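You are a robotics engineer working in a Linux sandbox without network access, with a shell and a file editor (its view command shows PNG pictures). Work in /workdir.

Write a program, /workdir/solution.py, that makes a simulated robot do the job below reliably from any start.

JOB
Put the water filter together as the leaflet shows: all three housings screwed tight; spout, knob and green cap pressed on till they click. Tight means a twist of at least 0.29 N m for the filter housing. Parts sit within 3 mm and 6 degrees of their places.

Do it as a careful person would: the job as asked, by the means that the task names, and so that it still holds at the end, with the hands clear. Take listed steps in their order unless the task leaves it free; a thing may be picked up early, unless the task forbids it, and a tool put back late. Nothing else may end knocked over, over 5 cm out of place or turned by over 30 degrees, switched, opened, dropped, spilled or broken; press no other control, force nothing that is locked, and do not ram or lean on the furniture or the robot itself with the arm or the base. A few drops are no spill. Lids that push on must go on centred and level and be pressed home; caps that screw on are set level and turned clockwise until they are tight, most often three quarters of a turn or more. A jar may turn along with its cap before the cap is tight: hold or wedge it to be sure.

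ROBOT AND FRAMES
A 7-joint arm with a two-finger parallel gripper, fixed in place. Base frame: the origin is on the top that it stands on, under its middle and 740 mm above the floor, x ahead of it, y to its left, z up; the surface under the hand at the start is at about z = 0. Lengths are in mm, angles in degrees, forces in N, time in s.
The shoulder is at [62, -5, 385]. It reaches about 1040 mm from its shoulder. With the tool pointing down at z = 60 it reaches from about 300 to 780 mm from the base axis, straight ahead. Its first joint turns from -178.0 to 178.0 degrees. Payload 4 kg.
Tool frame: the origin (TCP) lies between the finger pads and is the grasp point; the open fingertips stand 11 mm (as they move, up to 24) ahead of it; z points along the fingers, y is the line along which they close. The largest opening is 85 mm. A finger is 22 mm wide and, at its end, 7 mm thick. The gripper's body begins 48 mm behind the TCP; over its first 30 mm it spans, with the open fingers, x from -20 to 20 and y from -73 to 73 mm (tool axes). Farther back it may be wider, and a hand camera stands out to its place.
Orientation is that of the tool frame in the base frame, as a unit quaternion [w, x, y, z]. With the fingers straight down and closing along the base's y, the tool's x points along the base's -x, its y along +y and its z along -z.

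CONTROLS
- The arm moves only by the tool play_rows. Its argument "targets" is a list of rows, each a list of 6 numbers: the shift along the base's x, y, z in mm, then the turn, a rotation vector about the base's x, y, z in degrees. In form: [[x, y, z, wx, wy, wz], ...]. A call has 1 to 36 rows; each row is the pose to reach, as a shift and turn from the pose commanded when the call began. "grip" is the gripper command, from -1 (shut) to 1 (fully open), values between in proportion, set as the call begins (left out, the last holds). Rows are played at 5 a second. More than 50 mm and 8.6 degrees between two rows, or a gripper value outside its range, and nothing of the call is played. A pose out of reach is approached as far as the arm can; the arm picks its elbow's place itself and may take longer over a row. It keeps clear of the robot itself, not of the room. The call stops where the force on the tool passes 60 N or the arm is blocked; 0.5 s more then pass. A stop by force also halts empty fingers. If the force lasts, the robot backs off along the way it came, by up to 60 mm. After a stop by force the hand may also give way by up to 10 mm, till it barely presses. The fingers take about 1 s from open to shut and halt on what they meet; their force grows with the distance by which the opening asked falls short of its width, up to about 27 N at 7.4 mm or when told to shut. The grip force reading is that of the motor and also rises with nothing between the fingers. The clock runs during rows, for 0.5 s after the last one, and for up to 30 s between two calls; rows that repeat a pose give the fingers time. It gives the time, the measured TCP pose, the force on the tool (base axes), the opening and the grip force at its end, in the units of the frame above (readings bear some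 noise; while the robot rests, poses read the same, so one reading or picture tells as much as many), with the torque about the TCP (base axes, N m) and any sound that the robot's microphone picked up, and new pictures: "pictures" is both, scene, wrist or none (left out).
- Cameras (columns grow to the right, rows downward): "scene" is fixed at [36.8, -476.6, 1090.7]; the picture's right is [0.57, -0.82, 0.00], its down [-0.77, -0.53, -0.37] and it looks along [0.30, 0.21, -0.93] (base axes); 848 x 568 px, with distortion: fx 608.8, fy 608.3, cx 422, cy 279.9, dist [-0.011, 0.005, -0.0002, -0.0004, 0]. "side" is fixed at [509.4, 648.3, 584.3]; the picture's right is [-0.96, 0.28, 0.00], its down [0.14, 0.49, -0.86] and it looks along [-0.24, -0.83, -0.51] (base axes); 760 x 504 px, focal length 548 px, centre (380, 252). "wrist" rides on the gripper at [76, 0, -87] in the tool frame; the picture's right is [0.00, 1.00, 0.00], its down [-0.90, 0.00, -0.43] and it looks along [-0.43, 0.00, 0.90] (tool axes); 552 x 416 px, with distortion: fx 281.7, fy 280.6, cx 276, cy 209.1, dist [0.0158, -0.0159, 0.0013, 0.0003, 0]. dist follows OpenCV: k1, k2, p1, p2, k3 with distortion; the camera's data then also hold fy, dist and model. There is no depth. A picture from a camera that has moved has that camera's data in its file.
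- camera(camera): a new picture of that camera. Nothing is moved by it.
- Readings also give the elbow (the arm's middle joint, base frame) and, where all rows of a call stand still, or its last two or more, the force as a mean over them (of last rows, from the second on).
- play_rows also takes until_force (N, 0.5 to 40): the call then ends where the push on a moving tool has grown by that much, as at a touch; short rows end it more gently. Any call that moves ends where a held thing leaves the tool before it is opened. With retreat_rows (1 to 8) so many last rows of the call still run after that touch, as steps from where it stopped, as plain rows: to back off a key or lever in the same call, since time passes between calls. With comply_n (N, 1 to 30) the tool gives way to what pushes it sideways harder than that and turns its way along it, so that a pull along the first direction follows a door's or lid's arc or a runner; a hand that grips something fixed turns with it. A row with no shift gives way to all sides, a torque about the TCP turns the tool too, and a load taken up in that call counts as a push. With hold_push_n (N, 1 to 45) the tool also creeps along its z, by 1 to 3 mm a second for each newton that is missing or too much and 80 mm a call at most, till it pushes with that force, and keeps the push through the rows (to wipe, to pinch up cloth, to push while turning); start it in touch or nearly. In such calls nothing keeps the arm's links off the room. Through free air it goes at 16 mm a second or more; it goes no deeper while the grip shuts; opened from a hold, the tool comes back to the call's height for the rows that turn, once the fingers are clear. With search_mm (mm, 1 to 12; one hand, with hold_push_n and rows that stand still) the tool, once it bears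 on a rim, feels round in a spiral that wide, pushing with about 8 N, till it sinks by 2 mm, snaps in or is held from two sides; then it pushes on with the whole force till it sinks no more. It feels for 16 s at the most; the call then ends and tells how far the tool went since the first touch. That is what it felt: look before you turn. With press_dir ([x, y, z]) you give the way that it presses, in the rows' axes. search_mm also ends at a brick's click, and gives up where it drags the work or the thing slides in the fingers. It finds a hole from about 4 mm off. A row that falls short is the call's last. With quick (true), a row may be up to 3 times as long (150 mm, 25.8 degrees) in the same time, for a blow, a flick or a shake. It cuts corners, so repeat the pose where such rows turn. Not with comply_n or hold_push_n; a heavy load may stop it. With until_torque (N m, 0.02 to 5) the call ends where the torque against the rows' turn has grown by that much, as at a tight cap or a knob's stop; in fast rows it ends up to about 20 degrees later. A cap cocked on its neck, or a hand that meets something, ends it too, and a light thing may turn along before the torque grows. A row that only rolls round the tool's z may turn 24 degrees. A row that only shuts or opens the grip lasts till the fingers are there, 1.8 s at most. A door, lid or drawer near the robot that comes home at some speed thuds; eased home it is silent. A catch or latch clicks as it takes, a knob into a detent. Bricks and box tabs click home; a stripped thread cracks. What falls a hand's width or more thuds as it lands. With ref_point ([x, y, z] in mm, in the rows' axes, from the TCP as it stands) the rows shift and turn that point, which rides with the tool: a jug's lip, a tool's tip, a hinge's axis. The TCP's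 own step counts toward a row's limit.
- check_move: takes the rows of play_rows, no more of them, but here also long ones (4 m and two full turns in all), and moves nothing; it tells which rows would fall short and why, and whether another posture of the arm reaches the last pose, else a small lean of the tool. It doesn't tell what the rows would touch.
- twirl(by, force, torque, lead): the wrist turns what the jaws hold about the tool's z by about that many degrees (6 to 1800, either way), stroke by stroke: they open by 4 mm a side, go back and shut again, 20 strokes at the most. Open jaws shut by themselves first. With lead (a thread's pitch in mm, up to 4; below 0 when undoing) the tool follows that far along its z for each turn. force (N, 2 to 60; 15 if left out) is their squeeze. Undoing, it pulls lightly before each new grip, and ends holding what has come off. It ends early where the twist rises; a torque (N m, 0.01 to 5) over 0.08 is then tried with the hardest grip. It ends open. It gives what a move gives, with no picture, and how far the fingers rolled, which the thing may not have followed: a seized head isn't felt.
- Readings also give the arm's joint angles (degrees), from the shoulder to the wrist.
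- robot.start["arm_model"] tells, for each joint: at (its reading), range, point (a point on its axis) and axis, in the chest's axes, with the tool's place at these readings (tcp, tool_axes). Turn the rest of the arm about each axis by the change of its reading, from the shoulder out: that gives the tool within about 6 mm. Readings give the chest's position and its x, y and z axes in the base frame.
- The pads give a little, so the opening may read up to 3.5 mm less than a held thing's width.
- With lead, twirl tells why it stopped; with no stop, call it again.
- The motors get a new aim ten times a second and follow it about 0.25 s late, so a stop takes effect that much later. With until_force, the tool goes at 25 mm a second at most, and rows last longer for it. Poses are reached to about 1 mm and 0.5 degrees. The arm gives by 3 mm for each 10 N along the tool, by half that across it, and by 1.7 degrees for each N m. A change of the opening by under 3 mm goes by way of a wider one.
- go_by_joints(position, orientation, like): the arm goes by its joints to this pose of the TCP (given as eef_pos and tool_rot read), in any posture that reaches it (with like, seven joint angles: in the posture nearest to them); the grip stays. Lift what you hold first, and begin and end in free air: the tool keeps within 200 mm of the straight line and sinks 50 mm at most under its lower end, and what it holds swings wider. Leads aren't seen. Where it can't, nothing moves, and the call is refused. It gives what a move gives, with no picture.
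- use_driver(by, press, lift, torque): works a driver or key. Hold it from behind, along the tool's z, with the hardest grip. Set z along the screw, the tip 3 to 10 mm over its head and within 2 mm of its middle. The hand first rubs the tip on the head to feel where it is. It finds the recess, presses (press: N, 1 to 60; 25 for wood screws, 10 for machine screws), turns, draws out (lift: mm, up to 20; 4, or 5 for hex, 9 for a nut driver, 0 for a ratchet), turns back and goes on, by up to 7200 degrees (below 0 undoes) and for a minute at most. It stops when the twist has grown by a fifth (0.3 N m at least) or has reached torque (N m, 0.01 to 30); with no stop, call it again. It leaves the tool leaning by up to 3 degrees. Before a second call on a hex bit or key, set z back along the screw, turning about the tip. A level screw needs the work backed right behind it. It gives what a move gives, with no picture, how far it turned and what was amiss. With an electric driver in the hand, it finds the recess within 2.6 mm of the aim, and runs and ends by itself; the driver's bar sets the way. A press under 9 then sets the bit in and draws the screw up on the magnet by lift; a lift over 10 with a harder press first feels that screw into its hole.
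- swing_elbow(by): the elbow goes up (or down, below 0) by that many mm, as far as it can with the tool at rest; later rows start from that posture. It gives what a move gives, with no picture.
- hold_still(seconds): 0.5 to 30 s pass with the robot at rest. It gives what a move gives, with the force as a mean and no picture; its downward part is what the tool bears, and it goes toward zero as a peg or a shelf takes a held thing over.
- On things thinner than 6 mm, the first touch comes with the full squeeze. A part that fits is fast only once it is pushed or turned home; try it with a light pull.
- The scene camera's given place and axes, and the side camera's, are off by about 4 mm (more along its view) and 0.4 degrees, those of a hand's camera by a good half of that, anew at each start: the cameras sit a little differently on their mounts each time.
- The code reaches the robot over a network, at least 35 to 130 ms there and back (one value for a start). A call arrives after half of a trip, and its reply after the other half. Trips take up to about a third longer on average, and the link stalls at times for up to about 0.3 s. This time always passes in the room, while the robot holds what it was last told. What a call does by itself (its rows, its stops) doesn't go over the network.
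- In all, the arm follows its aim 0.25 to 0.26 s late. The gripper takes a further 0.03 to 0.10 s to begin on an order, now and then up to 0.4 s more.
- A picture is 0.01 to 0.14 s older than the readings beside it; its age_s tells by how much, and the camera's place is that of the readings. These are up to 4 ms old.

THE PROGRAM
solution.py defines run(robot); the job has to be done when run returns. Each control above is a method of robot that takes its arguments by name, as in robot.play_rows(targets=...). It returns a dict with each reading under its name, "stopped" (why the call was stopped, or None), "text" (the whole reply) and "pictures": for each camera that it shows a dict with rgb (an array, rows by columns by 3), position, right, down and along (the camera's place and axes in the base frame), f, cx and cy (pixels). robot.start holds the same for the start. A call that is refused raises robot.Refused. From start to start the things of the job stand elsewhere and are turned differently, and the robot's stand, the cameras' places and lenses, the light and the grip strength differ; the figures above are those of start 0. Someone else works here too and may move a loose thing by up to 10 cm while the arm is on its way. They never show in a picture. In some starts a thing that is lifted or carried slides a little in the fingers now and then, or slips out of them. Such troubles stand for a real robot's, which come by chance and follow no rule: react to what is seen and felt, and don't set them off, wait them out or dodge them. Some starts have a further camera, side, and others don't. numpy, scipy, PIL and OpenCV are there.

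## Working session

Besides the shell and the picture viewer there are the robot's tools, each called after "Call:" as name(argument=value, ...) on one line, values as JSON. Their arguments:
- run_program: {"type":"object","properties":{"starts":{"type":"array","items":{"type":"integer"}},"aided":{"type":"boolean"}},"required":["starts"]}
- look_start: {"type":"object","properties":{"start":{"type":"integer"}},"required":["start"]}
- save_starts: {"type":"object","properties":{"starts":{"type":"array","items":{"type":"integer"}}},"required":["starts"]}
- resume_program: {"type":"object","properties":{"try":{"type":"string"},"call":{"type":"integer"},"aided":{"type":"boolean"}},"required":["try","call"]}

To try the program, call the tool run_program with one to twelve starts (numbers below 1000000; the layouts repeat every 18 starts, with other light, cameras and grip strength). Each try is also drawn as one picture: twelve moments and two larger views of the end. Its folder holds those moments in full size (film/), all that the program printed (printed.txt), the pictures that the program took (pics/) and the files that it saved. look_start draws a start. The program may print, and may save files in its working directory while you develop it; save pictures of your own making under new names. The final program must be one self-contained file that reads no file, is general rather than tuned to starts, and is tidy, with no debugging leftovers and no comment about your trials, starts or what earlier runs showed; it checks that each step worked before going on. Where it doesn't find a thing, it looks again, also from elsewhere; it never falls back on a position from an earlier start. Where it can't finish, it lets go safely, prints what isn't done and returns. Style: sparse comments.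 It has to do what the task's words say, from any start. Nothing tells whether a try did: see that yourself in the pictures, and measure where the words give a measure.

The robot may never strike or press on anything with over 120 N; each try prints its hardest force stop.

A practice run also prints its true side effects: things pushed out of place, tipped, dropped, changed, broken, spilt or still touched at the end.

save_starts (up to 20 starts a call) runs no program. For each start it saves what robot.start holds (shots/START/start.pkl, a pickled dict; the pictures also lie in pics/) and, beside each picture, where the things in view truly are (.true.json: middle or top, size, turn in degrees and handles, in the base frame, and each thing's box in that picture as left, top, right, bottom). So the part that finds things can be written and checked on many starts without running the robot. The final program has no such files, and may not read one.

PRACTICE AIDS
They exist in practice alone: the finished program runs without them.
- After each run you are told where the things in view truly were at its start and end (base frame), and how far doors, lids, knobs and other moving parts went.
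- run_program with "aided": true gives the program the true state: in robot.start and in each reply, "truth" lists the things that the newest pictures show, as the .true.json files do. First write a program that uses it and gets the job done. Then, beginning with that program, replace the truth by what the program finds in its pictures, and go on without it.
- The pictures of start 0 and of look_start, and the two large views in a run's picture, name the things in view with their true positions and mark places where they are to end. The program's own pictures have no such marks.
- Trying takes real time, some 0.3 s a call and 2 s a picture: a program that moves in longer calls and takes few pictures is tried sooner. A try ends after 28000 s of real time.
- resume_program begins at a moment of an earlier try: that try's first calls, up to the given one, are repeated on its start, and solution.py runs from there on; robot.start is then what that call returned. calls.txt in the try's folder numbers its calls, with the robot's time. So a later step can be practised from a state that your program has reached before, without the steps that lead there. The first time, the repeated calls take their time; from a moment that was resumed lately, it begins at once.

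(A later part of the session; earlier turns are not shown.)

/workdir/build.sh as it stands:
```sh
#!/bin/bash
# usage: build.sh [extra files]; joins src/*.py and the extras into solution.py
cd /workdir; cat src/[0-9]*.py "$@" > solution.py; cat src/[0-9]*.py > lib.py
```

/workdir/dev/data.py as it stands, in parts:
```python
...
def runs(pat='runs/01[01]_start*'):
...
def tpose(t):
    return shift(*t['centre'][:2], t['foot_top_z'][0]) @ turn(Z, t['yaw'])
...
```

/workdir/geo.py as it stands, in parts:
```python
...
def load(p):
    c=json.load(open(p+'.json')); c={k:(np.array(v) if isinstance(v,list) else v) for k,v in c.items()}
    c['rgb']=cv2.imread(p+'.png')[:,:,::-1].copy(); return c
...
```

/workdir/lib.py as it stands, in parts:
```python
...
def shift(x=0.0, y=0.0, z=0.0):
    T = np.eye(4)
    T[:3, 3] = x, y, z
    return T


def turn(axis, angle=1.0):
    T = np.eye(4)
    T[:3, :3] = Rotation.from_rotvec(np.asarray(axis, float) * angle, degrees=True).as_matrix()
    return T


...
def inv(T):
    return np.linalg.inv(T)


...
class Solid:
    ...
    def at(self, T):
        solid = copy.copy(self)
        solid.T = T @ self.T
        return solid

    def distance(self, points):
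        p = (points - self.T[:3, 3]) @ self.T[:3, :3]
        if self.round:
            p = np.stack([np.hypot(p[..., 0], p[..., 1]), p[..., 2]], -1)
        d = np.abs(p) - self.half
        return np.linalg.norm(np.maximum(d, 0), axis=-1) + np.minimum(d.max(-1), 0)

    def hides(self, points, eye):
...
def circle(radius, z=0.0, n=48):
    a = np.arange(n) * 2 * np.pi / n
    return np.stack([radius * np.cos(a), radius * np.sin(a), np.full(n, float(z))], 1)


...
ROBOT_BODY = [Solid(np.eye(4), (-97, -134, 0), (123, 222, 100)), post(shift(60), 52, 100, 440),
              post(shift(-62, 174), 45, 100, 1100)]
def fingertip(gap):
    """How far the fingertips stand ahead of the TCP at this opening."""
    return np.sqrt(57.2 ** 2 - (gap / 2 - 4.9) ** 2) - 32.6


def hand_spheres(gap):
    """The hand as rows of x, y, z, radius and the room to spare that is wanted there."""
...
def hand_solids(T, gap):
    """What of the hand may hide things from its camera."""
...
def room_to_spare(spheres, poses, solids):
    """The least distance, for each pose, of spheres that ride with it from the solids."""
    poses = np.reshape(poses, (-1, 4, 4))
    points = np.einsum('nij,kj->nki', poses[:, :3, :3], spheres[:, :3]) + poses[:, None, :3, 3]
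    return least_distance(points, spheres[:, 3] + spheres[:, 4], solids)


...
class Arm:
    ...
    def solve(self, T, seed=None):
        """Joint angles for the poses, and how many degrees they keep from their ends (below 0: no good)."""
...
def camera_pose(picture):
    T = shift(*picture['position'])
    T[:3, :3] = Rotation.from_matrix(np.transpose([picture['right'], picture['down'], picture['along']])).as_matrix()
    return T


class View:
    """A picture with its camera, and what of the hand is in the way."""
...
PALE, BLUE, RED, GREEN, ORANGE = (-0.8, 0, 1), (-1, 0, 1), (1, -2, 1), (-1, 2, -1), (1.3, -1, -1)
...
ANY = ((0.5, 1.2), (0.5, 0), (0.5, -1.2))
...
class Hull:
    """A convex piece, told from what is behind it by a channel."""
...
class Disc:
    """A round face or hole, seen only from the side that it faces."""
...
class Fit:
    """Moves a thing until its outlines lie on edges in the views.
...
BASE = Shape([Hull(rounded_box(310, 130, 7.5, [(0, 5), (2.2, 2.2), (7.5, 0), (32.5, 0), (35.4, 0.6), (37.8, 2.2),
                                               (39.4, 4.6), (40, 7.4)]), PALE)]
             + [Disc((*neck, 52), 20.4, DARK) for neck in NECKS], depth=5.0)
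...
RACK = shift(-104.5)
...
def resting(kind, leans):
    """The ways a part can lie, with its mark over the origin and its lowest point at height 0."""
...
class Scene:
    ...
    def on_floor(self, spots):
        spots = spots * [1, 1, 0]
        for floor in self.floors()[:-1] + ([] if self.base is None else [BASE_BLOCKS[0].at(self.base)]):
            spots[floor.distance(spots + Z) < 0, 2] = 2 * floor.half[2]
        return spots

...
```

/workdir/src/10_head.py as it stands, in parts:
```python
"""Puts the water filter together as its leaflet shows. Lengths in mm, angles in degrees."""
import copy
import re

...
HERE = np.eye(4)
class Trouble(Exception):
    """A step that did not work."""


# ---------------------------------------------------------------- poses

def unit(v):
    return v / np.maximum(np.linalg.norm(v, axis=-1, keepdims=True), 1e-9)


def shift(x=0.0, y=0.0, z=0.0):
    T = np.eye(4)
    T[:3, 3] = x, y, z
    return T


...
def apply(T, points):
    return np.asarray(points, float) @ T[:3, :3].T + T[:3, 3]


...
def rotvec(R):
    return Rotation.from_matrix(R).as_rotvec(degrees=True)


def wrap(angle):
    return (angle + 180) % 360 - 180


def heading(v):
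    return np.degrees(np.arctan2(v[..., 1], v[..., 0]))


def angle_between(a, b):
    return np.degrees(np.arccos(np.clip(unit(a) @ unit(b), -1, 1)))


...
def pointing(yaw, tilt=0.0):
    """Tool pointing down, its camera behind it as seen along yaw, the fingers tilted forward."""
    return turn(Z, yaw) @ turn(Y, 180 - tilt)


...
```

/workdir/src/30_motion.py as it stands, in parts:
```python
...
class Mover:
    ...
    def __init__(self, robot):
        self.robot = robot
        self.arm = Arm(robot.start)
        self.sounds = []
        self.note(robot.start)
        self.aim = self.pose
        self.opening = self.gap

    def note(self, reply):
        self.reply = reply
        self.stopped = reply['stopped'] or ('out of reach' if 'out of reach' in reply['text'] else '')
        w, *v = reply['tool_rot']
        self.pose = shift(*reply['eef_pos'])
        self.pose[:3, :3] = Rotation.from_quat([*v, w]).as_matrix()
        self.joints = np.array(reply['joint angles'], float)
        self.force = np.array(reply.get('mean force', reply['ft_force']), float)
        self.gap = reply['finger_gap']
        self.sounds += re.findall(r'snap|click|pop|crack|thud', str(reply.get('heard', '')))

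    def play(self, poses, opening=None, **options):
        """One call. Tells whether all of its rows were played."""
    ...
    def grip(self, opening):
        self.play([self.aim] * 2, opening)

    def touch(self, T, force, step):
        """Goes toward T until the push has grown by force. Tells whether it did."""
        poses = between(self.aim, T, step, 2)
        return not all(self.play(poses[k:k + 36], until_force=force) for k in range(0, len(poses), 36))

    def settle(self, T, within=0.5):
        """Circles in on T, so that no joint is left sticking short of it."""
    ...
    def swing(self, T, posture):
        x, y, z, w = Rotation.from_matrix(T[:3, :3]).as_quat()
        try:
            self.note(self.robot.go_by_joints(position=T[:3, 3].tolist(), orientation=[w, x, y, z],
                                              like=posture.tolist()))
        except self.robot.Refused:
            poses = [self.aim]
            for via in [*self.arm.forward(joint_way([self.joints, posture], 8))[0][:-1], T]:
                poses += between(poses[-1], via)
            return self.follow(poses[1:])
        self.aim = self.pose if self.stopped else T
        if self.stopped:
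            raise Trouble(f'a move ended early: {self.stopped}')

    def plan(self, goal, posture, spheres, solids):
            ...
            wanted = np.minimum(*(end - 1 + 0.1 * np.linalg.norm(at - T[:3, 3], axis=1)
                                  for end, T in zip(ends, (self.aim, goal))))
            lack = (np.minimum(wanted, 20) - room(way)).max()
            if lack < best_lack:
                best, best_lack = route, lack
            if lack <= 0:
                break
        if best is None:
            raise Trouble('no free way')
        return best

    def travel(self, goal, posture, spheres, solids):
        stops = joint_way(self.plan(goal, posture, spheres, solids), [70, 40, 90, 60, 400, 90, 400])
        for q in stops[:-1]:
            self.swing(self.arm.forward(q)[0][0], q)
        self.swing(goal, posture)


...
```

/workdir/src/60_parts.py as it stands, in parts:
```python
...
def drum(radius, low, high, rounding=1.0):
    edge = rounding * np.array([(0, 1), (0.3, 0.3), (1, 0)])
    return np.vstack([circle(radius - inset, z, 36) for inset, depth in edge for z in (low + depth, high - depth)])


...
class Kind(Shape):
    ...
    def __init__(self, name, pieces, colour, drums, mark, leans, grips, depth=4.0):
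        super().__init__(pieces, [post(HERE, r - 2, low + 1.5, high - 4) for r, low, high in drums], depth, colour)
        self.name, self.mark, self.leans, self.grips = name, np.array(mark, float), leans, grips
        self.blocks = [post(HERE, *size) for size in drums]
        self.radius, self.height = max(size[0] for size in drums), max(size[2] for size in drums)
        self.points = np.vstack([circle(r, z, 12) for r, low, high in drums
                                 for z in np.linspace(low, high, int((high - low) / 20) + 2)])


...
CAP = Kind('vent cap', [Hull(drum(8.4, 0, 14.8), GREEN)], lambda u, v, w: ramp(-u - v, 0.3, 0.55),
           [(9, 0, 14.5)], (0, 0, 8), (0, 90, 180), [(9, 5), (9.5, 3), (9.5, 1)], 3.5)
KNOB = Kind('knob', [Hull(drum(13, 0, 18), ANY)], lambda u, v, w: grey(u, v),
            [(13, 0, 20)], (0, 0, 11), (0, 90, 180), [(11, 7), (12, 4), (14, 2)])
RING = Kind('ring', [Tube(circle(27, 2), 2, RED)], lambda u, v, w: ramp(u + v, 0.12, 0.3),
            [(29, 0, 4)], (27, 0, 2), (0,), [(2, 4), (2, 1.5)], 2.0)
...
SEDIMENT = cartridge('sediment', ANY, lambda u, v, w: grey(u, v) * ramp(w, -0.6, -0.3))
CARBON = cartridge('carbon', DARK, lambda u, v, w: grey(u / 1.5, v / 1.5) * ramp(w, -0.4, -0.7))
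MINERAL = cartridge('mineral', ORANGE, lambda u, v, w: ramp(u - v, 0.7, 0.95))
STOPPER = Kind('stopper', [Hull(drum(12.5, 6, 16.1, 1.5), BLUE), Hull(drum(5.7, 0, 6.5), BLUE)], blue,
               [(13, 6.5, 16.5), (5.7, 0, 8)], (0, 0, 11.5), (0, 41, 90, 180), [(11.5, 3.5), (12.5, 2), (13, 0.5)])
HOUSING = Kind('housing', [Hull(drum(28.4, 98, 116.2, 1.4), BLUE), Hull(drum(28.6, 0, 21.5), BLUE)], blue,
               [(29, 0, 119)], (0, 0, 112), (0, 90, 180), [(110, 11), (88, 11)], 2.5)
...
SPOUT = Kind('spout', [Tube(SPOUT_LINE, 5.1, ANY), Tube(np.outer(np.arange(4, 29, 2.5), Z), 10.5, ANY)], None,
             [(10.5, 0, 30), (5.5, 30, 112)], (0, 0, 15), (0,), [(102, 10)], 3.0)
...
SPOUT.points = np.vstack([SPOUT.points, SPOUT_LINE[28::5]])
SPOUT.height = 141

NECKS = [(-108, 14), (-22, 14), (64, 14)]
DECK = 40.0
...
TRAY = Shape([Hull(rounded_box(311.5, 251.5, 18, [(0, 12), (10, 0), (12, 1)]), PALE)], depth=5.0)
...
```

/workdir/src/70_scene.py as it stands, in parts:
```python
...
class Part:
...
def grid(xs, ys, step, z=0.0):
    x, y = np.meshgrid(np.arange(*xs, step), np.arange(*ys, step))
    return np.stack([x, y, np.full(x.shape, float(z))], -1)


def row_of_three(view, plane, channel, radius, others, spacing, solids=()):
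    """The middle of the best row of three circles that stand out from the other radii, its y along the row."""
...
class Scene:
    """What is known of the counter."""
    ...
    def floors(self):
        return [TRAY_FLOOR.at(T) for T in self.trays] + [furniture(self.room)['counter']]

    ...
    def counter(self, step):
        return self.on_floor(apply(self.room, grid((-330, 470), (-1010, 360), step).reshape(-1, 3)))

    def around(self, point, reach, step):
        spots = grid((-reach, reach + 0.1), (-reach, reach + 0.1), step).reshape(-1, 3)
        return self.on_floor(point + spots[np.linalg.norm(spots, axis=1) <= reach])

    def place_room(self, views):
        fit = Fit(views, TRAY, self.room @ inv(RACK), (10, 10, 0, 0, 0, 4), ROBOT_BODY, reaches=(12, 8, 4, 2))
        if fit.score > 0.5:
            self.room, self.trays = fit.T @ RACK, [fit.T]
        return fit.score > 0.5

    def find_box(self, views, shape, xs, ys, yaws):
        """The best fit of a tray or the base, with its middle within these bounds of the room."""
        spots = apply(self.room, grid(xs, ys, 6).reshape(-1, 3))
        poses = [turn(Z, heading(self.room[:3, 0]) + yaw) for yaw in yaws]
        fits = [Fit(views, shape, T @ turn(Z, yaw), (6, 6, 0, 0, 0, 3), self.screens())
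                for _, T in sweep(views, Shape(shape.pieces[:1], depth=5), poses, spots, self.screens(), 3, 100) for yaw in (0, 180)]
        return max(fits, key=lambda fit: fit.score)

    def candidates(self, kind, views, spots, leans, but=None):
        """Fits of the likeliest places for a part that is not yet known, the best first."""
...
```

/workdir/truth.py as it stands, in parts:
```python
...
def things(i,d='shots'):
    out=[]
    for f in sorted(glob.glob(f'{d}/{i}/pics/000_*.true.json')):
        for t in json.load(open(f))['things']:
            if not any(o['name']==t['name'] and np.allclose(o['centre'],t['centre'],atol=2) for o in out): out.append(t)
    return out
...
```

```bash
cd /workdir && python3 - <<'E'
from dev.data import *
import pickle
for i in (0,1,2,7,12):
    s=pickle.load(open(f'shots/{i}/start.pkl','rb'))
    w,*v=s['tool_rot']; T=shift(*s['eef_pos']); T[:3,:3]=Rotation.from_quat([*v,w]).as_matrix()
    M=inv(T)@camera_pose(s['pictures']['wrist']); print(s['tool_rot'],np.round(M[:3,3],2),np.round(M[:3,2],4),s['pictures']['wrist']['f'],list(s['pictures']))
print([k for k in s])
E
grep -n -E "twirl|search" runs/009_start5/printed.txt | cut -c1-700 | head -8; tail -c 1500 runs/009_start5/printed.txt | head -c 100;  grep -A3 twirl runs/009_start5/printed.txt | grep -v "^twirl" | cut -c1-600 | head -30
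```

```text
[0.0, 0.0, 1.0, 0.0] [ 75.4   0.7 -87.3] [-0.4321  0.0018  0.9018] 281.7 ['scene', 'wrist', 'side']
[0.0, 0.0, 1.0, 0.0] [ 76.3   0.3 -87.1] [-0.43   -0.0002  0.9028] 281.7 ['scene', 'wrist', 'side']
[0.0, 0.0, 1.0, 0.001] [ 75.7    0.57 -87.  ] [-0.4312 -0.0001  0.9022] 281.7 ['scene', 'wrist', 'side']
[0.0, -0.001, 1.0, 0.0] [ 75.9   -0.35 -87.1 ] [-0.4306 -0.0016  0.9026] 281.7 ['scene', 'wrist', 'side']
[0.0, 0.0, 1.0, 0.0] [ 75.8  -0.7 -87.1] [-0.4306  0.0008  0.9026] 281.7 ['scene', 'wrist', 'side']
['stopped', 'text', 'clock', 'eef_pos', 'tool_rot', 'ft_force', 'torque', 'finger_gap', 'grasp_force', 'joint angles', 'elbow', 'chest position', 'chest axes', 'pictures', 'arm_model']
173:twirl 399.5 aim [366.4 138.9 170.3] err [-0.1  0.6 -4.3] [ -0.3   0.2 179.3] F [-0.1, -0.6, -0.3] T [-0.03, 0.04, 0.03] gap 71.3 0.1 [ 47.  30.  30. 127. -29.  30. -71.]  {'mean force': [-0.05, 0.27, 0.25], 'fingers rolled': 720.0, 'strokes': 5}
189:twirl 440.7 aim [366.3 139.5 166. ] err [-0.6 -0.2 -2.1] [-0.4 -0.2 50.1] F [0.1, 0.5, 1.0] T [-0.02, 0.04, 0.0] gap 71.3 0.0 [ 35.  28.  14. 127. -14.  26. -37.] the twist at the wrist rose to the torque asked fo {'mean force': [0.1, 0.13, 0.32], 'fingers rolled': 364.0, 'strokes': 5}
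220:twirl 521.4 aim [364.9  52.9 169.8] err [-0.8  0.5 -4. ] [ -0.5  -0.5 179.9] F [0.3, -0.1, 0.1] T [0.02, 0.02, 0.01] gap 71.6 0.0 [ 32.  28.  30. 132. -31.  27. -67.]  {'mean force': [0.01, -0.12, 0.07], 'fingers rolled': 720.0, 'strokes': 5}
236:twirl 562.9 aim [364.1  53.4 165.8] err [ 0.1  0.  -1.9] [-0.3 -0.1 44.1] F [0.6, 0.3, -0.2] T [-0.01, 0.0, 0.02] gap 71.8 0.1 [ 22.  26.  16. 131. -18.  24. -37.] the twist at the wrist rose to the torque asked fo {'mean force': [0.13, 0.17, 0.18], 'fingers rolled': 349.0, 'strokes': 5}
.   178.3] err [ 0.  -0.1  0.1] [-0.  0.  0.] F [-1.4, -0.3, -0.3] T [0.0, 0.03, -0.02] gap 57.8 35.clock: 399.5
eef_pos: [366.3, 139.5, 166.0]
tool_rot: [0.0, 0.786, -0.618, 0.002]
--
clock: 440.7
eef_pos: [365.7, 139.3, 163.9]
tool_rot: [0.001, 0.974, -0.227, 0.005]
--
clock: 521.4
eef_pos: [364.1, 53.4, 165.8]
tool_rot: [0.004, -0.706, 0.709, 0.0]
--
clock: 562.9
eef_pos: [364.2, 53.4, 163.9]
tool_rot: [-0.003, 0.92, -0.392, 0.001]
```

```bash
cd /workdir && cat > t1.py <<'E'
from dev.data import *
allM=[]
for r in runs():
    t=[t for t in r['things'] if key(t)=='base'][0]
    B0=shift(*t['centre'][:2])@turn(Z,t['yaw'])@shift(y=-9.5)
    L=[(l,f) for l,f in zip(r['log'],r['files']) if l['tag']!='scene']
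    vs=[V(f,85) for l,f in L]
    Ms=[inv(np.array(l['pose']))@v.T for (l,f),v in zip(L,vs)]
    D=np.array([np.array(l['pose'])[:3,3]-(v.T@inv(CAM))[:3,3] for (l,f),v in zip(L,vs)])
    allM+=Ms
    f=Fit(vs,BASE,B0,(10,10,0,0,0,5,2,2,2,.3,.3,.3))
    def spread(f,vs):
        o=[]
        for v in vs:
            T=v.T; v.T=T@f.mount; g=Fit([v],BASE,f.T,(3,3,0),reaches=(3,2)); v.T=T
            if g.seen>.5: o.append((g.T-f.T)[:2,3])
        return np.round(np.sqrt(np.mean(np.square(o))),2)
    a=spread(f,vs)
    for (l,_),v in zip(L,vs): v.T=np.array(l['pose'])@CAM
    g=Fit(vs,BASE,B0,(10,10,0,0,0,5,2,2,2,.3,.3,.3))
    print(r['start'],'cam',round(f.score,3),a,'tool',round(g.score,3),spread(g,vs),'tool-cam world mean',np.round(D.mean(0),1),'sd',np.round(D.std(0),1),'in tool',np.round(np.std([M[:3,3] for M in Ms],0),1))
M=np.mean(allM,0); print(np.round(M,4))
E
python3 t1.py
```

```text
0 cam 0.95 0.17 tool 0.964 0.18 tool-cam world mean [-0.4 -1.  -0.1] sd [0.3 0.3 0.2] in tool [0.7 0.4 0.3]
1 cam 0.954 0.15 tool 0.935 0.18 tool-cam world mean [ 0.7 -0.3 -0.2] sd [0.3 0.3 0.1] in tool [0.4 0.4 0.2]
3 cam 0.962 0.2 tool 0.935 0.32 tool-cam world mean [ 0.6 -0.3 -0.2] sd [0.2 0.2 0.2] in tool [0.4 0.1 0.2]
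9 cam 0.963 0.13 tool 0.965 0.23 tool-cam world mean [ 0.5  0.6 -0.2] sd [0.4 0.3 0.2] in tool [0.7 0.2 0.2]
12 cam 0.948 0.13 tool 0.94 0.26 tool-cam world mean [ 0.2  0.5 -0.1] sd [0.1 0.3 0.2] in tool [0.3 0.3 0.2]
14 cam 0.938 0.14 tool 0.938 0.18 tool-cam world mean [-0.9  0.4 -0.2] sd [0.2 0.2 0.2] in tool [0.4 0.3 0.2]
16 cam 0.957 0.15 tool 0.96 0.18 tool-cam world mean [-0.1  0.5 -0.2] sd [0.2 0.2 0.1] in tool [0.4 0.4 0.2]
20 cam 0.961 0.25 tool 0.938 0.46 tool-cam world mean [-0.4  0.6 -0. ] sd [0.2 0.2 0.2] in tool [0.4 0.3 0.2]
22 cam 0.98 0.15 tool 0.975 0.21 tool-cam world mean [ 0.3 -0.8 -0.1] sd [0.3 0.4 0.3] in tool [0.4 0.4 0.3]
42 cam 0.943 0.16 tool 0.923 0.27 tool-cam world mean [-0.8  0.5 -0.2] sd [0.4 0.2 0.1] in tool [0.5 0.5 0.2]
43 cam 0.973 0.12 tool 0.974 0.2 tool-cam world mean [-0.1  0.5 -0.1] sd [0.2 0.3 0.2] in tool [0.4 0.4 0.2]
62 cam 0.941 0.14 tool 0.943 0.23 tool-cam world mean [-0.5 -0.7 -0.1] sd [0.2 0.3 0.2] in tool [0.3 0.4 0.2]
82 cam 0.933 0.11 tool 0.937 0.15 tool-cam world mean [ 0.4 -0.7 -0.2] sd [0.2 0.3 0.2] in tool [0.4 0.5 0.2]
101 cam 0.953 0.18 tool 0.951 0.27 tool-cam world mean [-0.5 -0.6 -0.1] sd [0.2 0.2 0.2] in tool [0.2 0.3 0.2]
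121 cam 0.966 0.1 tool 0.936 0.39 tool-cam world mean [-0.7 -0.1 -0.1] sd [0.4 0.3 0.1] in tool [0.5 0.4 0.2]
141 cam 0.956 0.11 tool 0.944 0.3 tool-cam world mean [ 0.4  0.7 -0.1] sd [0.3 0.2 0.2] in tool [0.4 0.4 0.3]
161 cam 0.972 0.08 tool 0.968 0.26 tool-cam world mean [ 0.6 -0.5 -0.1] sd [0.2 0.3 0.2] in tool [0.5 0.6 0.2]
[[ -0.0001  -0.9027  -0.4302  75.6088]
 [  1.      -0.0001   0.0001   0.0594]
 [ -0.0001  -0.4302   0.9027 -87.2321]
 [  0.       0.       0.       1.    ]]
```

```bash
cd /workdir && python3 - <<'E'
s=open('src/30_motion.py').read()
s=s.replace("        self.sounds = []\n        self.note","        self.sounds = []\n        self.bias = np.zeros(3)\n        self.note")
s=s.replace("self.pose = shift(*reply['eef_pos'])","self.pose = shift(*reply['eef_pos'] - self.bias)")
s=s.replace("position=T[:3, 3].tolist(), orientation=[w, x, y, z],\n                                              like=posture.tolist()))","position=(T[:3, 3] + self.bias).tolist(),\n                                              orientation=[w, x, y, z], like=posture.tolist()))")
open('src/30_motion.py','w').write(s)
s=open('src/60_parts.py').read()
s=s.replace("[Hull(drum(13, 0, 18), ANY)]","[Hull(drum(13, 0, 18), ANY), Disc((0, 0, 18), 12.3, ANY)]")
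open('src/60_parts.py','w').write(s)
E
cat > src/80_look.py <<'E'


# ---------------------------------------------------------------- looking

CAMERA = shift(75.6, 0, -87.2) @ turn(Y, -25.48) @ turn(Z, 90)
SIGHT = unit(np.array([-0.26, 0, 0.966]))
WANTED = {HOUSING: 3, MINERAL: 1, CARBON: 1, STOPPER: 3, CAP: 1, SEDIMENT: 1, KNOB: 1}


class Looker(Mover):
    """Takes the pictures from which the scene is known."""

    def __init__(self, robot):
        super().__init__(robot)
        self.scene = None
        self.mount = HERE
        self.offsets = []
        self.load = np.zeros((0, 5))

    def picture(self):
        picture = self.robot.camera(camera='wrist')['pictures']['wrist']
        self.pose = camera_pose(picture) @ inv(CAMERA)
        self.offsets.append(self.reply['eef_pos'] - self.pose[:3, 3])
        self.bias = np.median(self.offsets, 0)
        view = View(picture, hand_solids(self.pose, self.gap))
        view.T = view.T @ self.mount
        return view

    def go(self, goal, posture, but=None):
        spheres = np.vstack([hand_spheres(self.gap), self.load])
        self.travel(goal, posture, spheres, self.scene.solids(but) + self.scene.floors())

    def look(self, point, distance, along=-Z, yaw=None):
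        """A picture of the point from about that far, as nearly along that way as the arm can take it."""
        turns = np.array([turn(Z, a) @ turn(X, side) @ pointing(0, tilt) for a in range(-180, 180, 15)
                          for tilt in (-30, -15, 0, 15, 30, 45) for side in (0, 20, -20, 35, -35)])
        cost = np.degrees(np.arccos(np.clip(turns[:, :3, :3] @ SIGHT @ unit(along), -1, 1)))
        if yaw is not None:
            cost += np.abs(wrap(heading(-turns[:, :3, 0]) - yaw)) / 3
        solids, spheres = self.scene.solids() + self.scene.floors(), hand_spheres(self.gap)
        screens = [solid for solid in self.scene.screens() if solid.distance(point) > 12]
        for farther in (1, 1.3, 1.7):
            poses = shift(*point) @ turns @ shift(*-(CAMERA[:3, 3] + SIGHT * distance * farther))
            postures, spare = self.arm.solve(poses)
            good = spare > 0
            good[good] = np.minimum(room_to_spare(spheres, poses[good], solids + ROBOT_BODY),
                                    self.arm.room(postures[good], solids)) > 15
            order = (cost + 0.1 * np.abs(postures - self.joints).max(1)).argsort()
            for k in order[good[order]][:60]:
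                eye = apply(poses[k], CAMERA[:3, 3])
                if not any(solid.hides(point + circle(12, 0, 6), eye).any() for solid in screens):
                    with contextlib.suppress(NoWay):
                        self.go(poses[k], postures[k])
                        return [self.picture()]
        return []

    def find_room(self):
        """Finds the rack of rings, which tells where the trays, the walls and the leaflet are."""
        views = [View(picture) for name, picture in self.robot.start['pictures'].items() if name != 'wrist']
        plane, foot = grid((-500, 900), (-900, 900), 2, 14), self.arm.foot * [1, 1, 0]
        for azimuth in (heading(self.aim[:3, 3] - foot), 20, 55, -20, 85):
            T = shift(*foot) @ turn(Z, azimuth) @ shift(300, 0, 330) @ pointing(90)
            self.swing(T, self.arm.solve(T)[0][0])
            views += [self.picture(), View(self.robot.camera(camera='scene')['pictures']['scene'])]
            score, room = max((row_of_three(view, plane, RED, 27, (19, 35), 81, ROBOT_BODY) for view in views),
                              key=lambda row: row[0])
            if score > 0.15:
                self.scene = Scene(room if apply(inv(room), foot)[0] < 0 else room @ turn(Z, 180))
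                return
            views = []
        raise Trouble('the rings were not found')

    def overview(self, x=110, distance=450):
        room = self.scene.room
        ys = sorted((50, -150, -340, -560, -780), key=lambda y: y * (apply(inv(room), self.aim[:3, 3])[1] < -365 or -1))
        yaws = heading(room[:3, 1]) + np.array([0, 180])
        return [view for y in ys for view in self.look(apply(room, (x, y, 0)), distance, yaw=min(
            yaws, key=lambda yaw: abs(wrap(yaw - heading(-self.aim[:3, 0])))))]

    def find_furnishings(self, views):
        scene = self.scene
        if not scene.place_room(views):
            return False
        scene.base = None
        base = scene.find_box(views, BASE, (-20, 220), (-440, -240), range(0, 180, 4))
        tray = scene.find_box(views, TRAY, (20, 190), (-780, -580), range(-20, 21, 4))
        if base.score < 0.5 or tray.score < 0.4:
            return False
        scene.base, scene.trays[1:] = base.T, [tray.T]
        return True

    def calibrate(self, views):
        """Measures the base from several sides, and with it how the camera sits on the hand."""
        scene, first = self.scene, heading(-self.aim[:3, 0])
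        for x, yaw in ((70, 0), (0, 180), (-70, 90), (0, -90)):
            views += self.look(apply(scene.base, (x, 0, DECK)), 270, yaw=first + yaw)
        fit = Fit(views, BASE, scene.base, (8, 8, 0, 0, 0, 4, 2, 2, 2.5, 0.3, 0.3, 0.3), ROBOT_BODY)
        if fit.score < 0.6:
            raise Trouble('the base could not be measured')
        scene.base, self.mount = fit.T, self.mount @ fit.mount
        for view in views:
            view.T = view.T @ fit.mount
        scene.place_room(views)
        scene.trays[1] = Fit(views, TRAY, scene.trays[1], (5, 5, 0, 0, 0, 2), scene.screens()).T

    def survey(self):
        self.find_room()
        views = self.overview()
        if not self.find_furnishings(views):
            views += self.overview(30, 400)
            if not self.find_furnishings(views):
                raise Trouble('the base and the trays were not found')
        self.calibrate(views)
        scene = self.scene
        scene.parts = [Part(RING, scene.room @ shift(0, y, 12)) for y in (-81, 0, 81)]
        scene.parts.append(Part(SPOUT, scene.stand()))
        for x in (0, 230, None):
            self.gather(views, scene.counter(3.5), lambda kind: (0,))
            if x is None or not self.missing():
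                return
            views = views + self.overview(x, 380)

    def missing(self):
        return [kind for kind, count in WANTED.items() if sum(part.kind is kind for part in self.scene.parts) < count]

    def gather(self, views, spots, leans):
        """Adds the missing parts that the views show at the spots."""
        for kind in self.missing():
            for fit in self.scene.candidates(kind, views, spots, leans(kind)):
                part = Part(kind, fit.T)
                if kind in self.missing() and fit.worth > kind.doubt and self.scene.has_room(part):
                    self.scene.parts.append(part)

    def inspect(self, part):
        """Looks at a part from two sides to learn how it lies. Tells whether it is there."""
        kind, scene = part.kind, self.scene
        first = heading(part.T[:3, 0]) + 55 if kind is SPOUT else heading(self.aim[:3, 3] - part.middle)
        views = []
        for yaw in (first, first - 110):
            along = apply(turn(Z, yaw), (-0.7, 0, -1))
            views += self.look(part.middle, 175 + 0.5 * kind.height, along, yaw=heading(along))
        if kind is SPOUT:
            fit = Fit(views, kind, part.T, (3, 3, 1, 3, 3, 8), scene.screens(part), reaches=(10, 6, 3, 2))
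            fit.worth = fit.score
        else:
            fits = scene.candidates(kind, views, scene.around(apply(part.T, kind.mark), 12, 2), kind.leans, part)
            if not fits:
                return False
            fit = fits[0]
        self.debug('inspect', part, fit, views)
        if fit.worth < kind.doubt:
            return False
        part.T = fit.T
        return True
E
cat > src/90_job.py <<'E'


# ---------------------------------------------------------------- the job

class Seat:
    """Where a part's foot belongs on the base, from how far above that it is led in, and the push that seats it."""

    def __init__(self, kind, x, y, z, entry, push, clicks=False):
        self.kind, self.place, self.entry, self.push, self.clicks = kind, shift(x, y, z), entry, push, clicks


SEATS = [Seat(CAP, -65, -44, DECK, 9, 17, True), Seat(KNOB, 122, -36, DECK, 10, 17, True),
         *(Seat(RING, *neck, DECK, 12, 0) for neck in NECKS),
         *(Seat(kind, *neck, DECK, 18, 10) for kind, neck in zip((SEDIMENT, CARBON, MINERAL), NECKS)),
         *(Seat(STOPPER, *neck, 125.3, 7, 12) for neck in NECKS),
         *(Seat(HOUSING, *neck, 52, 90, 0) for neck in NECKS),
         Seat(SPOUT, 126, 30, DECK, 18, 17, True)]
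YAWS = np.arange(0, 360, 10)
NO_GOOD = 1e4


class Fitter(Looker):
    """Picks the parts up and fits them."""

    def __init__(self, robot):
        super().__init__(robot)
        self.held = None

    def ease(self, poses, width, opening, rise, but=None):
        """What it costs to work at each of the tool poses, coming from rise above them, and the postures there."""
        scene, arm = self.scene, self.arm
        cost, postures = np.full(len(poses), NO_GOOD), np.zeros((len(poses), 7))
        tilt = np.degrees(np.arccos(np.clip(-poses[:, 2, 2], -1, 1)))
        good = (tilt < 56) & (np.abs(poses[:, 2, 1]) < 0.2)
        good[good] = room_to_spare(hand_spheres(width), poses[good], scene.floors()) > 0.3
        poses, solids = poses[good], scene.solids(but) + ROBOT_BODY
        if not len(poses):
            return cost, postures
        low, spare = arm.solve(poses)
        high, spare_high = arm.solve(shift(z=rise) @ poses, low)
        spare = np.minimum(spare, spare_high)
        room = np.min([room_to_spare(hand_spheres(gap), shift(z=up) @ poses, solids)
                       for gap, up in ((width, 0), (opening, 0), (opening, rise / 3), (opening, rise))]
                      + [arm.room(q, solids[:-len(ROBOT_BODY)]) for q in (low, high)], 0)
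        cost[good] = (tilt[good] + 2 * np.maximum(15 - spare, 0) + 12 * np.maximum(6 - room, 0) - 0.2 * np.minimum(room, 25)
                      + 0.02 * np.abs(low - self.joints).max(1) + NO_GOOD * ((spare < 0) | (room < 0.5)))
        postures[good] = low
        return cost, postures

    def plan_grasp(self, part, goal, entry):
        """The best hold on a part by which it can also be put at the goal: its cost, tool pose, posture and opening."""
        kind, best = part.kind, (NO_GOOD, None, None, None)
        upright = part.T[2, 2] > 0.99 and goal[2, 2] > 0.99
        pitches = np.arange(-30, 31, 7.5) if upright else np.arange(-180, 180, 7.5)
        yaws = np.array([0, 180]) if kind is SPOUT else YAWS
        turns = np.array([[pointing(yaw, pitch) for yaw in yaws] for pitch in pitches])
        for rank, (height, depth) in enumerate(kind.grips):
            holds = (shift(z=height) @ turns @ shift(z=depth - fingertip(kind.width))).reshape(-1, 4, 4)
            there = self.ease(goal @ holds, kind.width, kind.width + 8, entry + 25, part)[0].reshape(turns.shape[:2])
            there = there.ravel() if kind is SPOUT else np.repeat(there.min(1), len(yaws))
            holds, there = holds[there < NO_GOOD / 2], there[there < NO_GOOD / 2]
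            for extra, spread in ((0, 16), (25, 8)):
                cost, postures = self.ease(part.T @ holds, kind.width, kind.width + spread, 60, part)
                cost += there + extra + 20 * rank
                if len(cost) and cost.min() < min(best[0], NO_GOOD / 2):
                    best = cost.min(), part.T @ holds[cost.argmin()], postures[cost.argmin()], kind.width + spread
        return best

    def above(self, T, posture, height):
        """Travels to that height above a working pose."""
        T = shift(z=height) @ T
        self.go(T, self.arm.solve(T, posture)[0][0], self.held)

    def pick(self, part, goal, entry):
        kind, scene = part.kind, self.scene
        _, T, posture, opening = self.plan_grasp(part, goal, entry)
        if T is None:
            raise Trouble(f'the {kind.name} is out of reach')
        hold = inv(part.T) @ T
        self.grip(opening)
        top = apply(part.T, kind.points)[:, 2].max()
        self.above(T, posture, top + 22 - apply(T, Z * fingertip(opening))[2])
        view = self.picture()
        fit = Fit([view], kind, part.T, (3, 3, 0), scene.screens(part), shift(*part.middle), (10, 6, 3, 2))
        self.debug('hover', part, fit, [view])
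        if fit.score < 0.4:
            raise Lost(f'the {kind.name} is not where it was')
        part.T = fit.T
        T = part.T @ hold
        self.line(shift(z=self.aim[2, 3] - T[2, 3]) @ T)
        if self.touch(shift(z=3) @ T, 6, 5):
            raise Lost(f'the fingers met something beside the {kind.name}')
        self.settle(T)
        self.grip(0)
        self.say('shut')
        if abs(self.gap - kind.width) > 4:
            self.grip(opening)
            raise Lost(f'the {kind.name} was missed')
        self.take(part, inv(hold))
        self.line(shift(z=45) @ self.aim, 15)

    def take(self, part, grip):
        self.held, self.hold = part, grip
        self.load = np.c_[apply(grip, part.kind.points), np.full((len(part.kind.points), 2), 3)]

    def release(self, rise):
        part = self.held
        part.T = self.pose @ self.hold
        self.grip(part.kind.width + 8)
        self.held, self.load = None, self.load[:0]
        self.line(shift(z=rise) @ self.aim, 20)

    def measure_hold(self):
        """Sees how the part sits in the fingers."""
        part, kind = self.held, self.held.kind
        if abs(self.gap - kind.width) > 4:
            raise Slipped(f'the {kind.name} slipped out')
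        view = self.picture()
        axes = self.pose @ shift(z=fingertip(kind.width) - 8)
        fit = Fit([view], kind, self.pose @ self.hold, (3, 0.5, 3, 1, 8, 0), axes=axes, reaches=(12, 7, 4, 2))
        self.debug('held', part, fit, [view])
        return view

    def carry(self, goal, height):
        """Brings the held part over the goal. Gives the tool pose that puts it there."""
        kind = self.held.kind
        yaws = [0] if kind is SPOUT else YAWS
        poses = np.array([goal @ turn(Z, yaw) @ inv(self.hold) for yaw in yaws])
        cost, postures = self.ease(poses, kind.width, kind.width + 8, height, self.held)
        if cost.min() > NO_GOOD / 2:
            raise Trouble(f'the {kind.name} is held awkwardly')
        self.above(poses[cost.argmin()], postures[cost.argmin()], height)
        return poses[cost.argmin()]

    def lower(self, T, force, beyond, step):
        """Lowers the tool until it pushes with that force. Gives its height over T."""
        self.touch(shift(z=T[2, 3] - beyond - self.aim[2, 3]) @ self.aim, force, step)
        self.say(f'lowered {force}: {np.round((self.pose - T)[:3, 3], 1)}')
        return self.pose[2, 3] - T[2, 3]

    def feel(self, T):
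        self.play([self.aim] * 8, hold_push_n=8, search_mm=4, press_dir=[0, 0, -1])
        self.aim = self.pose
        self.say(f'felt: {np.round((self.pose - T)[:3, 3], 1)}')
        return self.pose[2, 3] - T[2, 3]

    def insert(self, seat):
        part, kind = self.held, seat.kind
        goal = self.scene.base @ seat.place
        T = self.carry(goal, seat.entry + 20)
        view = self.measure_hold()
        self.debug('base', None, Fit([view], BASE, self.scene.base, (2, 2, 0, 0, 0, 1), self.scene.screens(part)[:3] + [s for p in self.scene.parts if p.seat for s in p.solids()] + [b.at(self.pose @ self.hold) for b in kind.blocks]), [view])
        self.sounds.clear()
        if kind is HOUSING:
            if self.touch(shift(z=10) @ T, 5, 5):
                raise Trouble('the housing met something')
            self.settle(shift(z=6) @ T)
            self.lower(T, 4, 5, 1)
            self.screw(T)
            self.release(45)
        elif kind is RING:
            self.settle(shift(z=seat.entry + 4) @ T)
            self.lower(T, 3, -2.5, 1.5)
            self.release(40)
        else:
            self.settle(shift(z=seat.entry + 4) @ T)
            if self.lower(T, 3, 1, 1.2) > 0.55 * seat.entry:
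                self.feel(T)
            self.lower(T, seat.push, 7, 0.6)
            self.release(60 if kind is SPOUT else 45)
        view = self.picture()
        fit = Fit([view], kind, goal @ shift(z=-8 * (kind is HOUSING)), (1, 1, 2, 0, 0, 5 * (kind is SPOUT)), self.scene.screens(part))
        self.debug('seated', part, fit, [view])
        part.T, part.seat = goal @ shift(z=-8 * (kind is HOUSING)), seat

    def screw(self, T):
        for _ in range(3):
            self.note(self.robot.twirl(by=720, force=25, torque=0.4, lead=3))
            self.aim = self.pose
            self.say(f'twirl: {np.round((self.pose - T)[:3, 3], 1)} {self.reply.get("fingers rolled")}')
            if self.stopped:
                break

    def fit(self, seat):
        goal = self.scene.base @ seat.place
        loose = [part for part in self.scene.parts if part.kind is seat.kind and not part.seat]
        part = min(loose, key=lambda part: self.plan_grasp(part, goal, seat.entry)[0]) if len(loose) > 1 else loose[0]
        if part.kind in (KNOB, STOPPER, SPOUT) and not self.inspect(part):
            raise Lost(f'the {part.kind.name} is not where it was')
        self.pick(part, goal, seat.entry)
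        self.insert(seat)
E
python3 - <<'E'
s=open('/workdir/src/10_head.py').read()
s=s.replace("import copy\n","import contextlib\nimport copy\n")
s=s.replace('''    """A step that did not work."""
''','''    """A step that did not work."""


class NoWay(Trouble):
    """The arm cannot get there."""


class Lost(Trouble):
    """A part is not as it was seen."""


class Slipped(Trouble):
    """A part has left the fingers."""
''')
open('/workdir/src/10_head.py','w').write(s)
s=open('/workdir/src/30_motion.py').read()
s=s.replace("raise Trouble('no free way')","raise NoWay('there is no free way')")
open('/workdir/src/30_motion.py','w').write(s)
s=open('/workdir/src/60_parts.py').read()
s=s.replace("        self.points = np.vstack","        self.width, self.doubt = 2 * self.radius, 0.15\n        self.points = np.vstack")
s=s.replace("SPOUT.height = 141","SPOUT.height, SPOUT.width = 141, 10.5\nSEDIMENT.doubt = KNOB.doubt = SPOUT.doubt = 0.35")
open('/workdir/src/60_parts.py','w').write(s)
s=open('/workdir/src/70_scene.py').read()
s=s.replace('''    def place_room''','''    def stand(self):
        """Where the spout is kept, on a peg in the second tray."""
        flip = 180 * (self.trays[1][:3, 0] @ self.room[:3, 0] < 0)
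        return self.trays[1] @ turn(Z, flip) @ shift(-20.3, 46.8, 3) @ turn(Z, -90) @ turn(Y, 1.5)

    def has_room(self, part):
        points = apply(part.T, np.vstack([part.kind.points, Z * part.kind.height / 2]))
        return all(solid.distance(points).min() > -4 for solid in self.solids(part)) and all(
            np.linalg.norm(other.middle - part.middle) > 10 for other in self.parts if other is not part)

    def place_room''')
open('/workdir/src/70_scene.py','w').write(s)
E
cat > dev/hook.py <<'E'


import json, pickle, time, traceback
np.set_printoptions(suppress=True, linewidth=200)
KEYS = {'vent cap': 'vent', 'ring': 'ring', 'knob': 'knob', 'stopper': 'stopper', 'housing': 'housing', 'spout': 'spout'}
class Spy:
    def __init__(s, robot): s.r = robot; s.truth = robot.start.get('truth'); s.n = 0; s.start = robot.start; s.Refused = robot.Refused
    def __getattr__(s, name):
        f = getattr(s.r, name)
        def call(**k):
            r = f(**k); s.n += 1
            if r.get('truth'): s.truth = r['truth']
            if r.get('heard') or (r['stopped'] and "row's line" not in r['stopped']): print('   ~', s.n, name, r['stopped'], r.get('heard', ''))
            return r
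        return call
class Dev(Fitter):
    records = []
    def picture(s):
        v = super().picture(); v.n = s.robot.n; v.gap = s.gap; v.tool = s.pose; return v
    def say(s, text):
        print('  ', s.robot.n, s.reply['clock'], text, 'gap', s.gap, 'F', np.round(s.force, 1), 'stop' if s.stopped else '')
    def debug(s, tag, part, fit, views):
        name = part.kind.name if part else 'base'
        line = f'{tag} {name} {[v.n for v in views]} score {fit.score:.2f} seen {fit.seen:.1f} p {np.round(getattr(fit, "p", np.zeros(6))[:6], 1)} lean {angle_between(fit.T[:3, 2], Z):.0f}'
        if hasattr(fit, 'like'): line += f' like {fit.like:.2f}'
        t = None
        if part and s.robot.truth:
            c = apply(fit.T, (27 * (part.kind is SPOUT), 0, part.kind.height / 2))
            ts = [t for t in s.robot.truth if KEYS.get(name, name.split()[0]) in t['name']]
            if ts:
                t = min(ts, key=lambda t: np.linalg.norm(t['centre'] - c)); line += f' err {np.round(c - t["centre"], 1)} true tilt {t["tilt"]}'
        print('  ', line)
        s.records.append(dict(tag=tag, name=name, T=fit.T, prior=s.pose @ s.hold if tag == 'held' else part.T if part else s.scene.base, truth=t, score=fit.score,
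                              views=[(v.n, v.T, v.gap, v.tool) for v in views], scene=(s.scene.room, s.scene.trays, s.scene.base, [(p.kind.name, p.T, p is part) for p in s.scene.parts])))
        pickle.dump(s.records, open('records.pkl', 'wb'))
def run(robot):
    m = Dev(Spy(robot))
    try:
        m.survey()
        print('survey', m.reply['clock'], 'mount', np.round(m.mount[:3, 3], 1), np.round(rotvec(m.mount[:3, :3]), 2), 'bias', np.round(m.bias, 1), 'missing', [k.name for k in m.missing()])
        for seat in SEATS:
            print(seat.kind.name.upper(), m.robot.n, m.reply['clock'])
            m.fit(seat)
        print('DONE', m.reply['clock'])
    except Exception as e:
        traceback.print_exc(); print('FAIL', repr(e))
        robot.camera(camera='wrist'); robot.camera(camera='scene')
    print('.\n' * 20)
E
./build.sh dev/hook.py; python3 -c "import solution"
```

```text
(no output)
```

```bash
cd /workdir && cat > dev/offline.py <<'E'
from dev.data import *
import sys, time
class Fake:
    def __init__(s, i): s.start = pickle.load(open(f'shots/{i}/start.pkl', 'rb'))
def world(i):
    m = Fitter(Fake(i)); T = things(i)
    R = [t for t in T if t['name'] == 'sealing ring']
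    F = shift(*np.mean([t['centre'][:2] for t in R], 0)) @ turn(Z, R[0]['yaw'] + 90)
    sc = m.scene = Scene(F); sc.trays = [F @ inv(RACK)]
    for t in T:
        k = key(t)
        if k == 'base': sc.base = tpose(t) @ shift(y=-9.5)
        elif k == 'spout':
            S = shift(*t['centre'][:2]) @ turn(Z, t['yaw']) @ shift(-28)
            sc.trays.append(S @ turn(Z, 90) @ shift(20.3, -46.8)); sc.parts.append(Part(SPOUT, sc.stand()))
        elif t['tilt'] > 20:
            P = resting(KINDS[k], [41])[(i * 5) % 24]; sc.parts.append(Part(KINDS[k], shift(*t['centre'][:2]) @ P))
        else:
            P = tpose(t); P[2, 3] = 12 if k == 'ring' else sc.on_floor(P[None, :3, 3])[0, 2]; sc.parts.append(Part(KINDS[k], P))
    return m
if __name__ == '__main__':
  for i in map(int, sys.argv[1:]):
    m = world(i); out = []; t0 = time.time()
    for seat in SEATS:
        goal = m.scene.base @ seat.place
        loose = [p for p in m.scene.parts if p.kind is seat.kind and not p.seat]
        if not loose: out.append('none'); continue
        plans = [m.plan_grasp(p, goal, seat.entry) for p in loose]; k = int(np.argmin([p[0] for p in plans])); c, T, q, o = plans[k]
        out.append('%s:%s' % (seat.kind.name[:3], 'XXXX' if T is None else '%d/%d' % (c, angle_between(T[:3, 2], -Z))))
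        loose[k].T, loose[k].seat = goal @ shift(z=-8 * (seat.kind is HOUSING)), seat
    print(i, ' '.join(out), round(time.time() - t0), flush=True)
E
export PYTHONPATH=/workdir OMP_NUM_THREADS=1; python3 dev/offline.py 0 1 2 3 4 5 6 7 8 > o1.txt & python3 dev/offline.py 9 10 11 12 13 14 15 16 17 > o2.txt; wait; cat o1.txt o2.txt
```

```text
Traceback (most recent call last):
Traceback (most recent call last):
  File "/workdir/dev/offline.py", line 1, in <module>
    from dev.data import *
  File "/workdir/dev/data.py", line 1, in <module>
    from dev.util import *
  File "/workdir/dev/util.py", line 2, in <module>
    from lib import *
  File "/workdir/lib.py", line 6, in <module>
    import cv2
ModuleNotFoundError: No module named 'cv2'
  File "/workdir/dev/offline.py", line 1, in <module>
    from dev.data import *
  File "/workdir/dev/data.py", line 1, in <module>
    from dev.util import *
  File "/workdir/dev/util.py", line 2, in <module>
    from lib import *
  File "/workdir/lib.py", line 6, in <module>
    import cv2
ModuleNotFoundError: No module named 'cv2'
```

```bash
cd /workdir && echo $PYTHONPATH; export OMP_NUM_THREADS=1; python3 -m dev.offline 0 1 2 3 4 5 6 7 8 > o1.txt & python3 -m dev.offline 9 10 11 12 13 14 15 16 17 > o2.txt; wait; cat o1.txt o2.txt
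```

```text
0 ven:148/14 kno:XXXX rin:XXXX rin:XXXX rin:XXXX sed:7/0 car:43/15 min:-7/0 sto:79/0 sto:78/7 sto:108/26 hou:4/0 hou:-5/0 hou:-5/0 spo:-1/1 31
1 ven:46/0 kno:24/0 rin:106/0 rin:128/0 rin:XXXX sed:-2/0 car:-5/0 min:-7/0 sto:40/0 sto:46/0 sto:89/7 hou:-6/0 hou:-7/0 hou:-7/0 spo:-3/1 25
2 ven:51/0 kno:95/15 rin:95/0 rin:104/0 rin:118/0 sed:-8/0 car:0/0 min:14/0 sto:37/0 sto:44/0 sto:96/14 hou:-6/0 hou:-2/0 hou:14/0 spo:32/1 24
3 ven:94/22 kno:153/15 rin:92/0 rin:114/0 rin:125/0 sed:-7/0 car:8/0 min:20/0 sto:38/0 sto:52/0 sto:77/7 hou:-6/0 hou:5/0 hou:28/15 spo:27/1 28
4 ven:77/7 kno:18/0 rin:XXXX rin:XXXX rin:XXXX sed:18/0 car:10/0 min:10/7 sto:62/0 sto:54/0 sto:41/0 hou:14/0 hou:5/0 hou:0/0 spo:0/1 24
5 ven:54/0 kno:40/0 rin:94/0 rin:103/0 rin:105/0 sed:11/0 car:0/0 min:0/0 sto:38/0 sto:43/0 sto:51/0 hou:-7/0 hou:-3/0 hou:0/0 spo:-3/1 30
6 ven:24/0 kno:31/7 rin:119/0 rin:98/0 rin:94/0 sed:15/0 car:-5/0 min:-8/0 sto:58/0 sto:38/0 sto:92/14 hou:12/0 hou:-4/0 hou:28/7 spo:20/1 29
7 ven:46/0 kno:27/0 rin:XXXX rin:XXXX rin:XXXX sed:-7/0 car:-7/0 min:15/7 sto:39/0 sto:50/0 sto:XXXX hou:-5/0 hou:-5/0 hou:5/0 spo:29/1 29
8 ven:25/0 kno:48/7 rin:106/0 rin:141/0 rin:XXXX sed:2/0 car:20/0 min:37/7 sto:45/0 sto:66/0 sto:87/7 hou:-1/0 hou:16/0 hou:30/7 spo:80/31 28
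9 ven:65/7 kno:35/7 rin:XXXX rin:XXXX rin:XXXX sed:32/7 car:27/7 min:10/0 sto:90/7 sto:72/0 sto:86/0 hou:28/7 hou:20/0 hou:6/0 spo:3/1 32
10 ven:62/0 kno:16/0 rin:110/0 rin:130/0 rin:XXXX sed:0/0 car:8/7 min:-8/0 sto:46/0 sto:76/7 sto:90/7 hou:-2/0 hou:-5/0 hou:-5/0 spo:-2/1 24
11 ven:141/14 kno:16/0 rin:133/0 rin:XXXX rin:XXXX sed:11/7 car:-5/0 min:24/14 sto:52/0 sto:54/0 sto:99/15 hou:3/0 hou:-7/0 hou:-7/0 spo:-2/1 26
12 ven:52/0 kno:15/0 rin:XXXX rin:XXXX rin:XXXX sed:9/7 car:93/29 min:-8/0 sto:42/0 sto:38/0 sto:71/0 hou:-2/0 hou:-6/0 hou:8/7 spo:-2/1 25
13 ven:88/7 kno:56/15 rin:92/0 rin:111/0 rin:117/0 sed:-7/0 car:5/0 min:11/0 sto:38/0 sto:48/0 sto:54/0 hou:-5/0 hou:5/0 hou:12/7 spo:9/1 34
14 ven:19/0 kno:35/7 rin:94/0 rin:95/0 rin:XXXX sed:7/7 car:-8/0 min:41/22 sto:39/0 sto:39/0 sto:169/26 hou:-7/0 hou:-7/0 hou:28/7 spo:19/1 31
15 ven:95/22 kno:64/14 rin:94/0 rin:94/0 rin:XXXX sed:-8/0 car:-7/0 min:37/22 sto:37/0 sto:47/0 sto:92/14 hou:-7/0 hou:-6/0 hou:27/7 spo:24/1 31
16 ven:21/0 kno:85/0 rin:XXXX rin:XXXX rin:XXXX sed:39/22 car:0/0 min:22/15 sto:38/0 sto:38/0 sto:65/7 hou:-6/0 hou:0/0 hou:3/0 spo:21/1 25
17 ven:111/22 kno:26/0 rin:XXXX rin:XXXX rin:XXXX sed:41/7 car:28/7 min:7/0 sto:93/7 sto:70/0 sto:95/14 hou:34/7 hou:21/0 hou:6/0 spo:-2/1 24
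```

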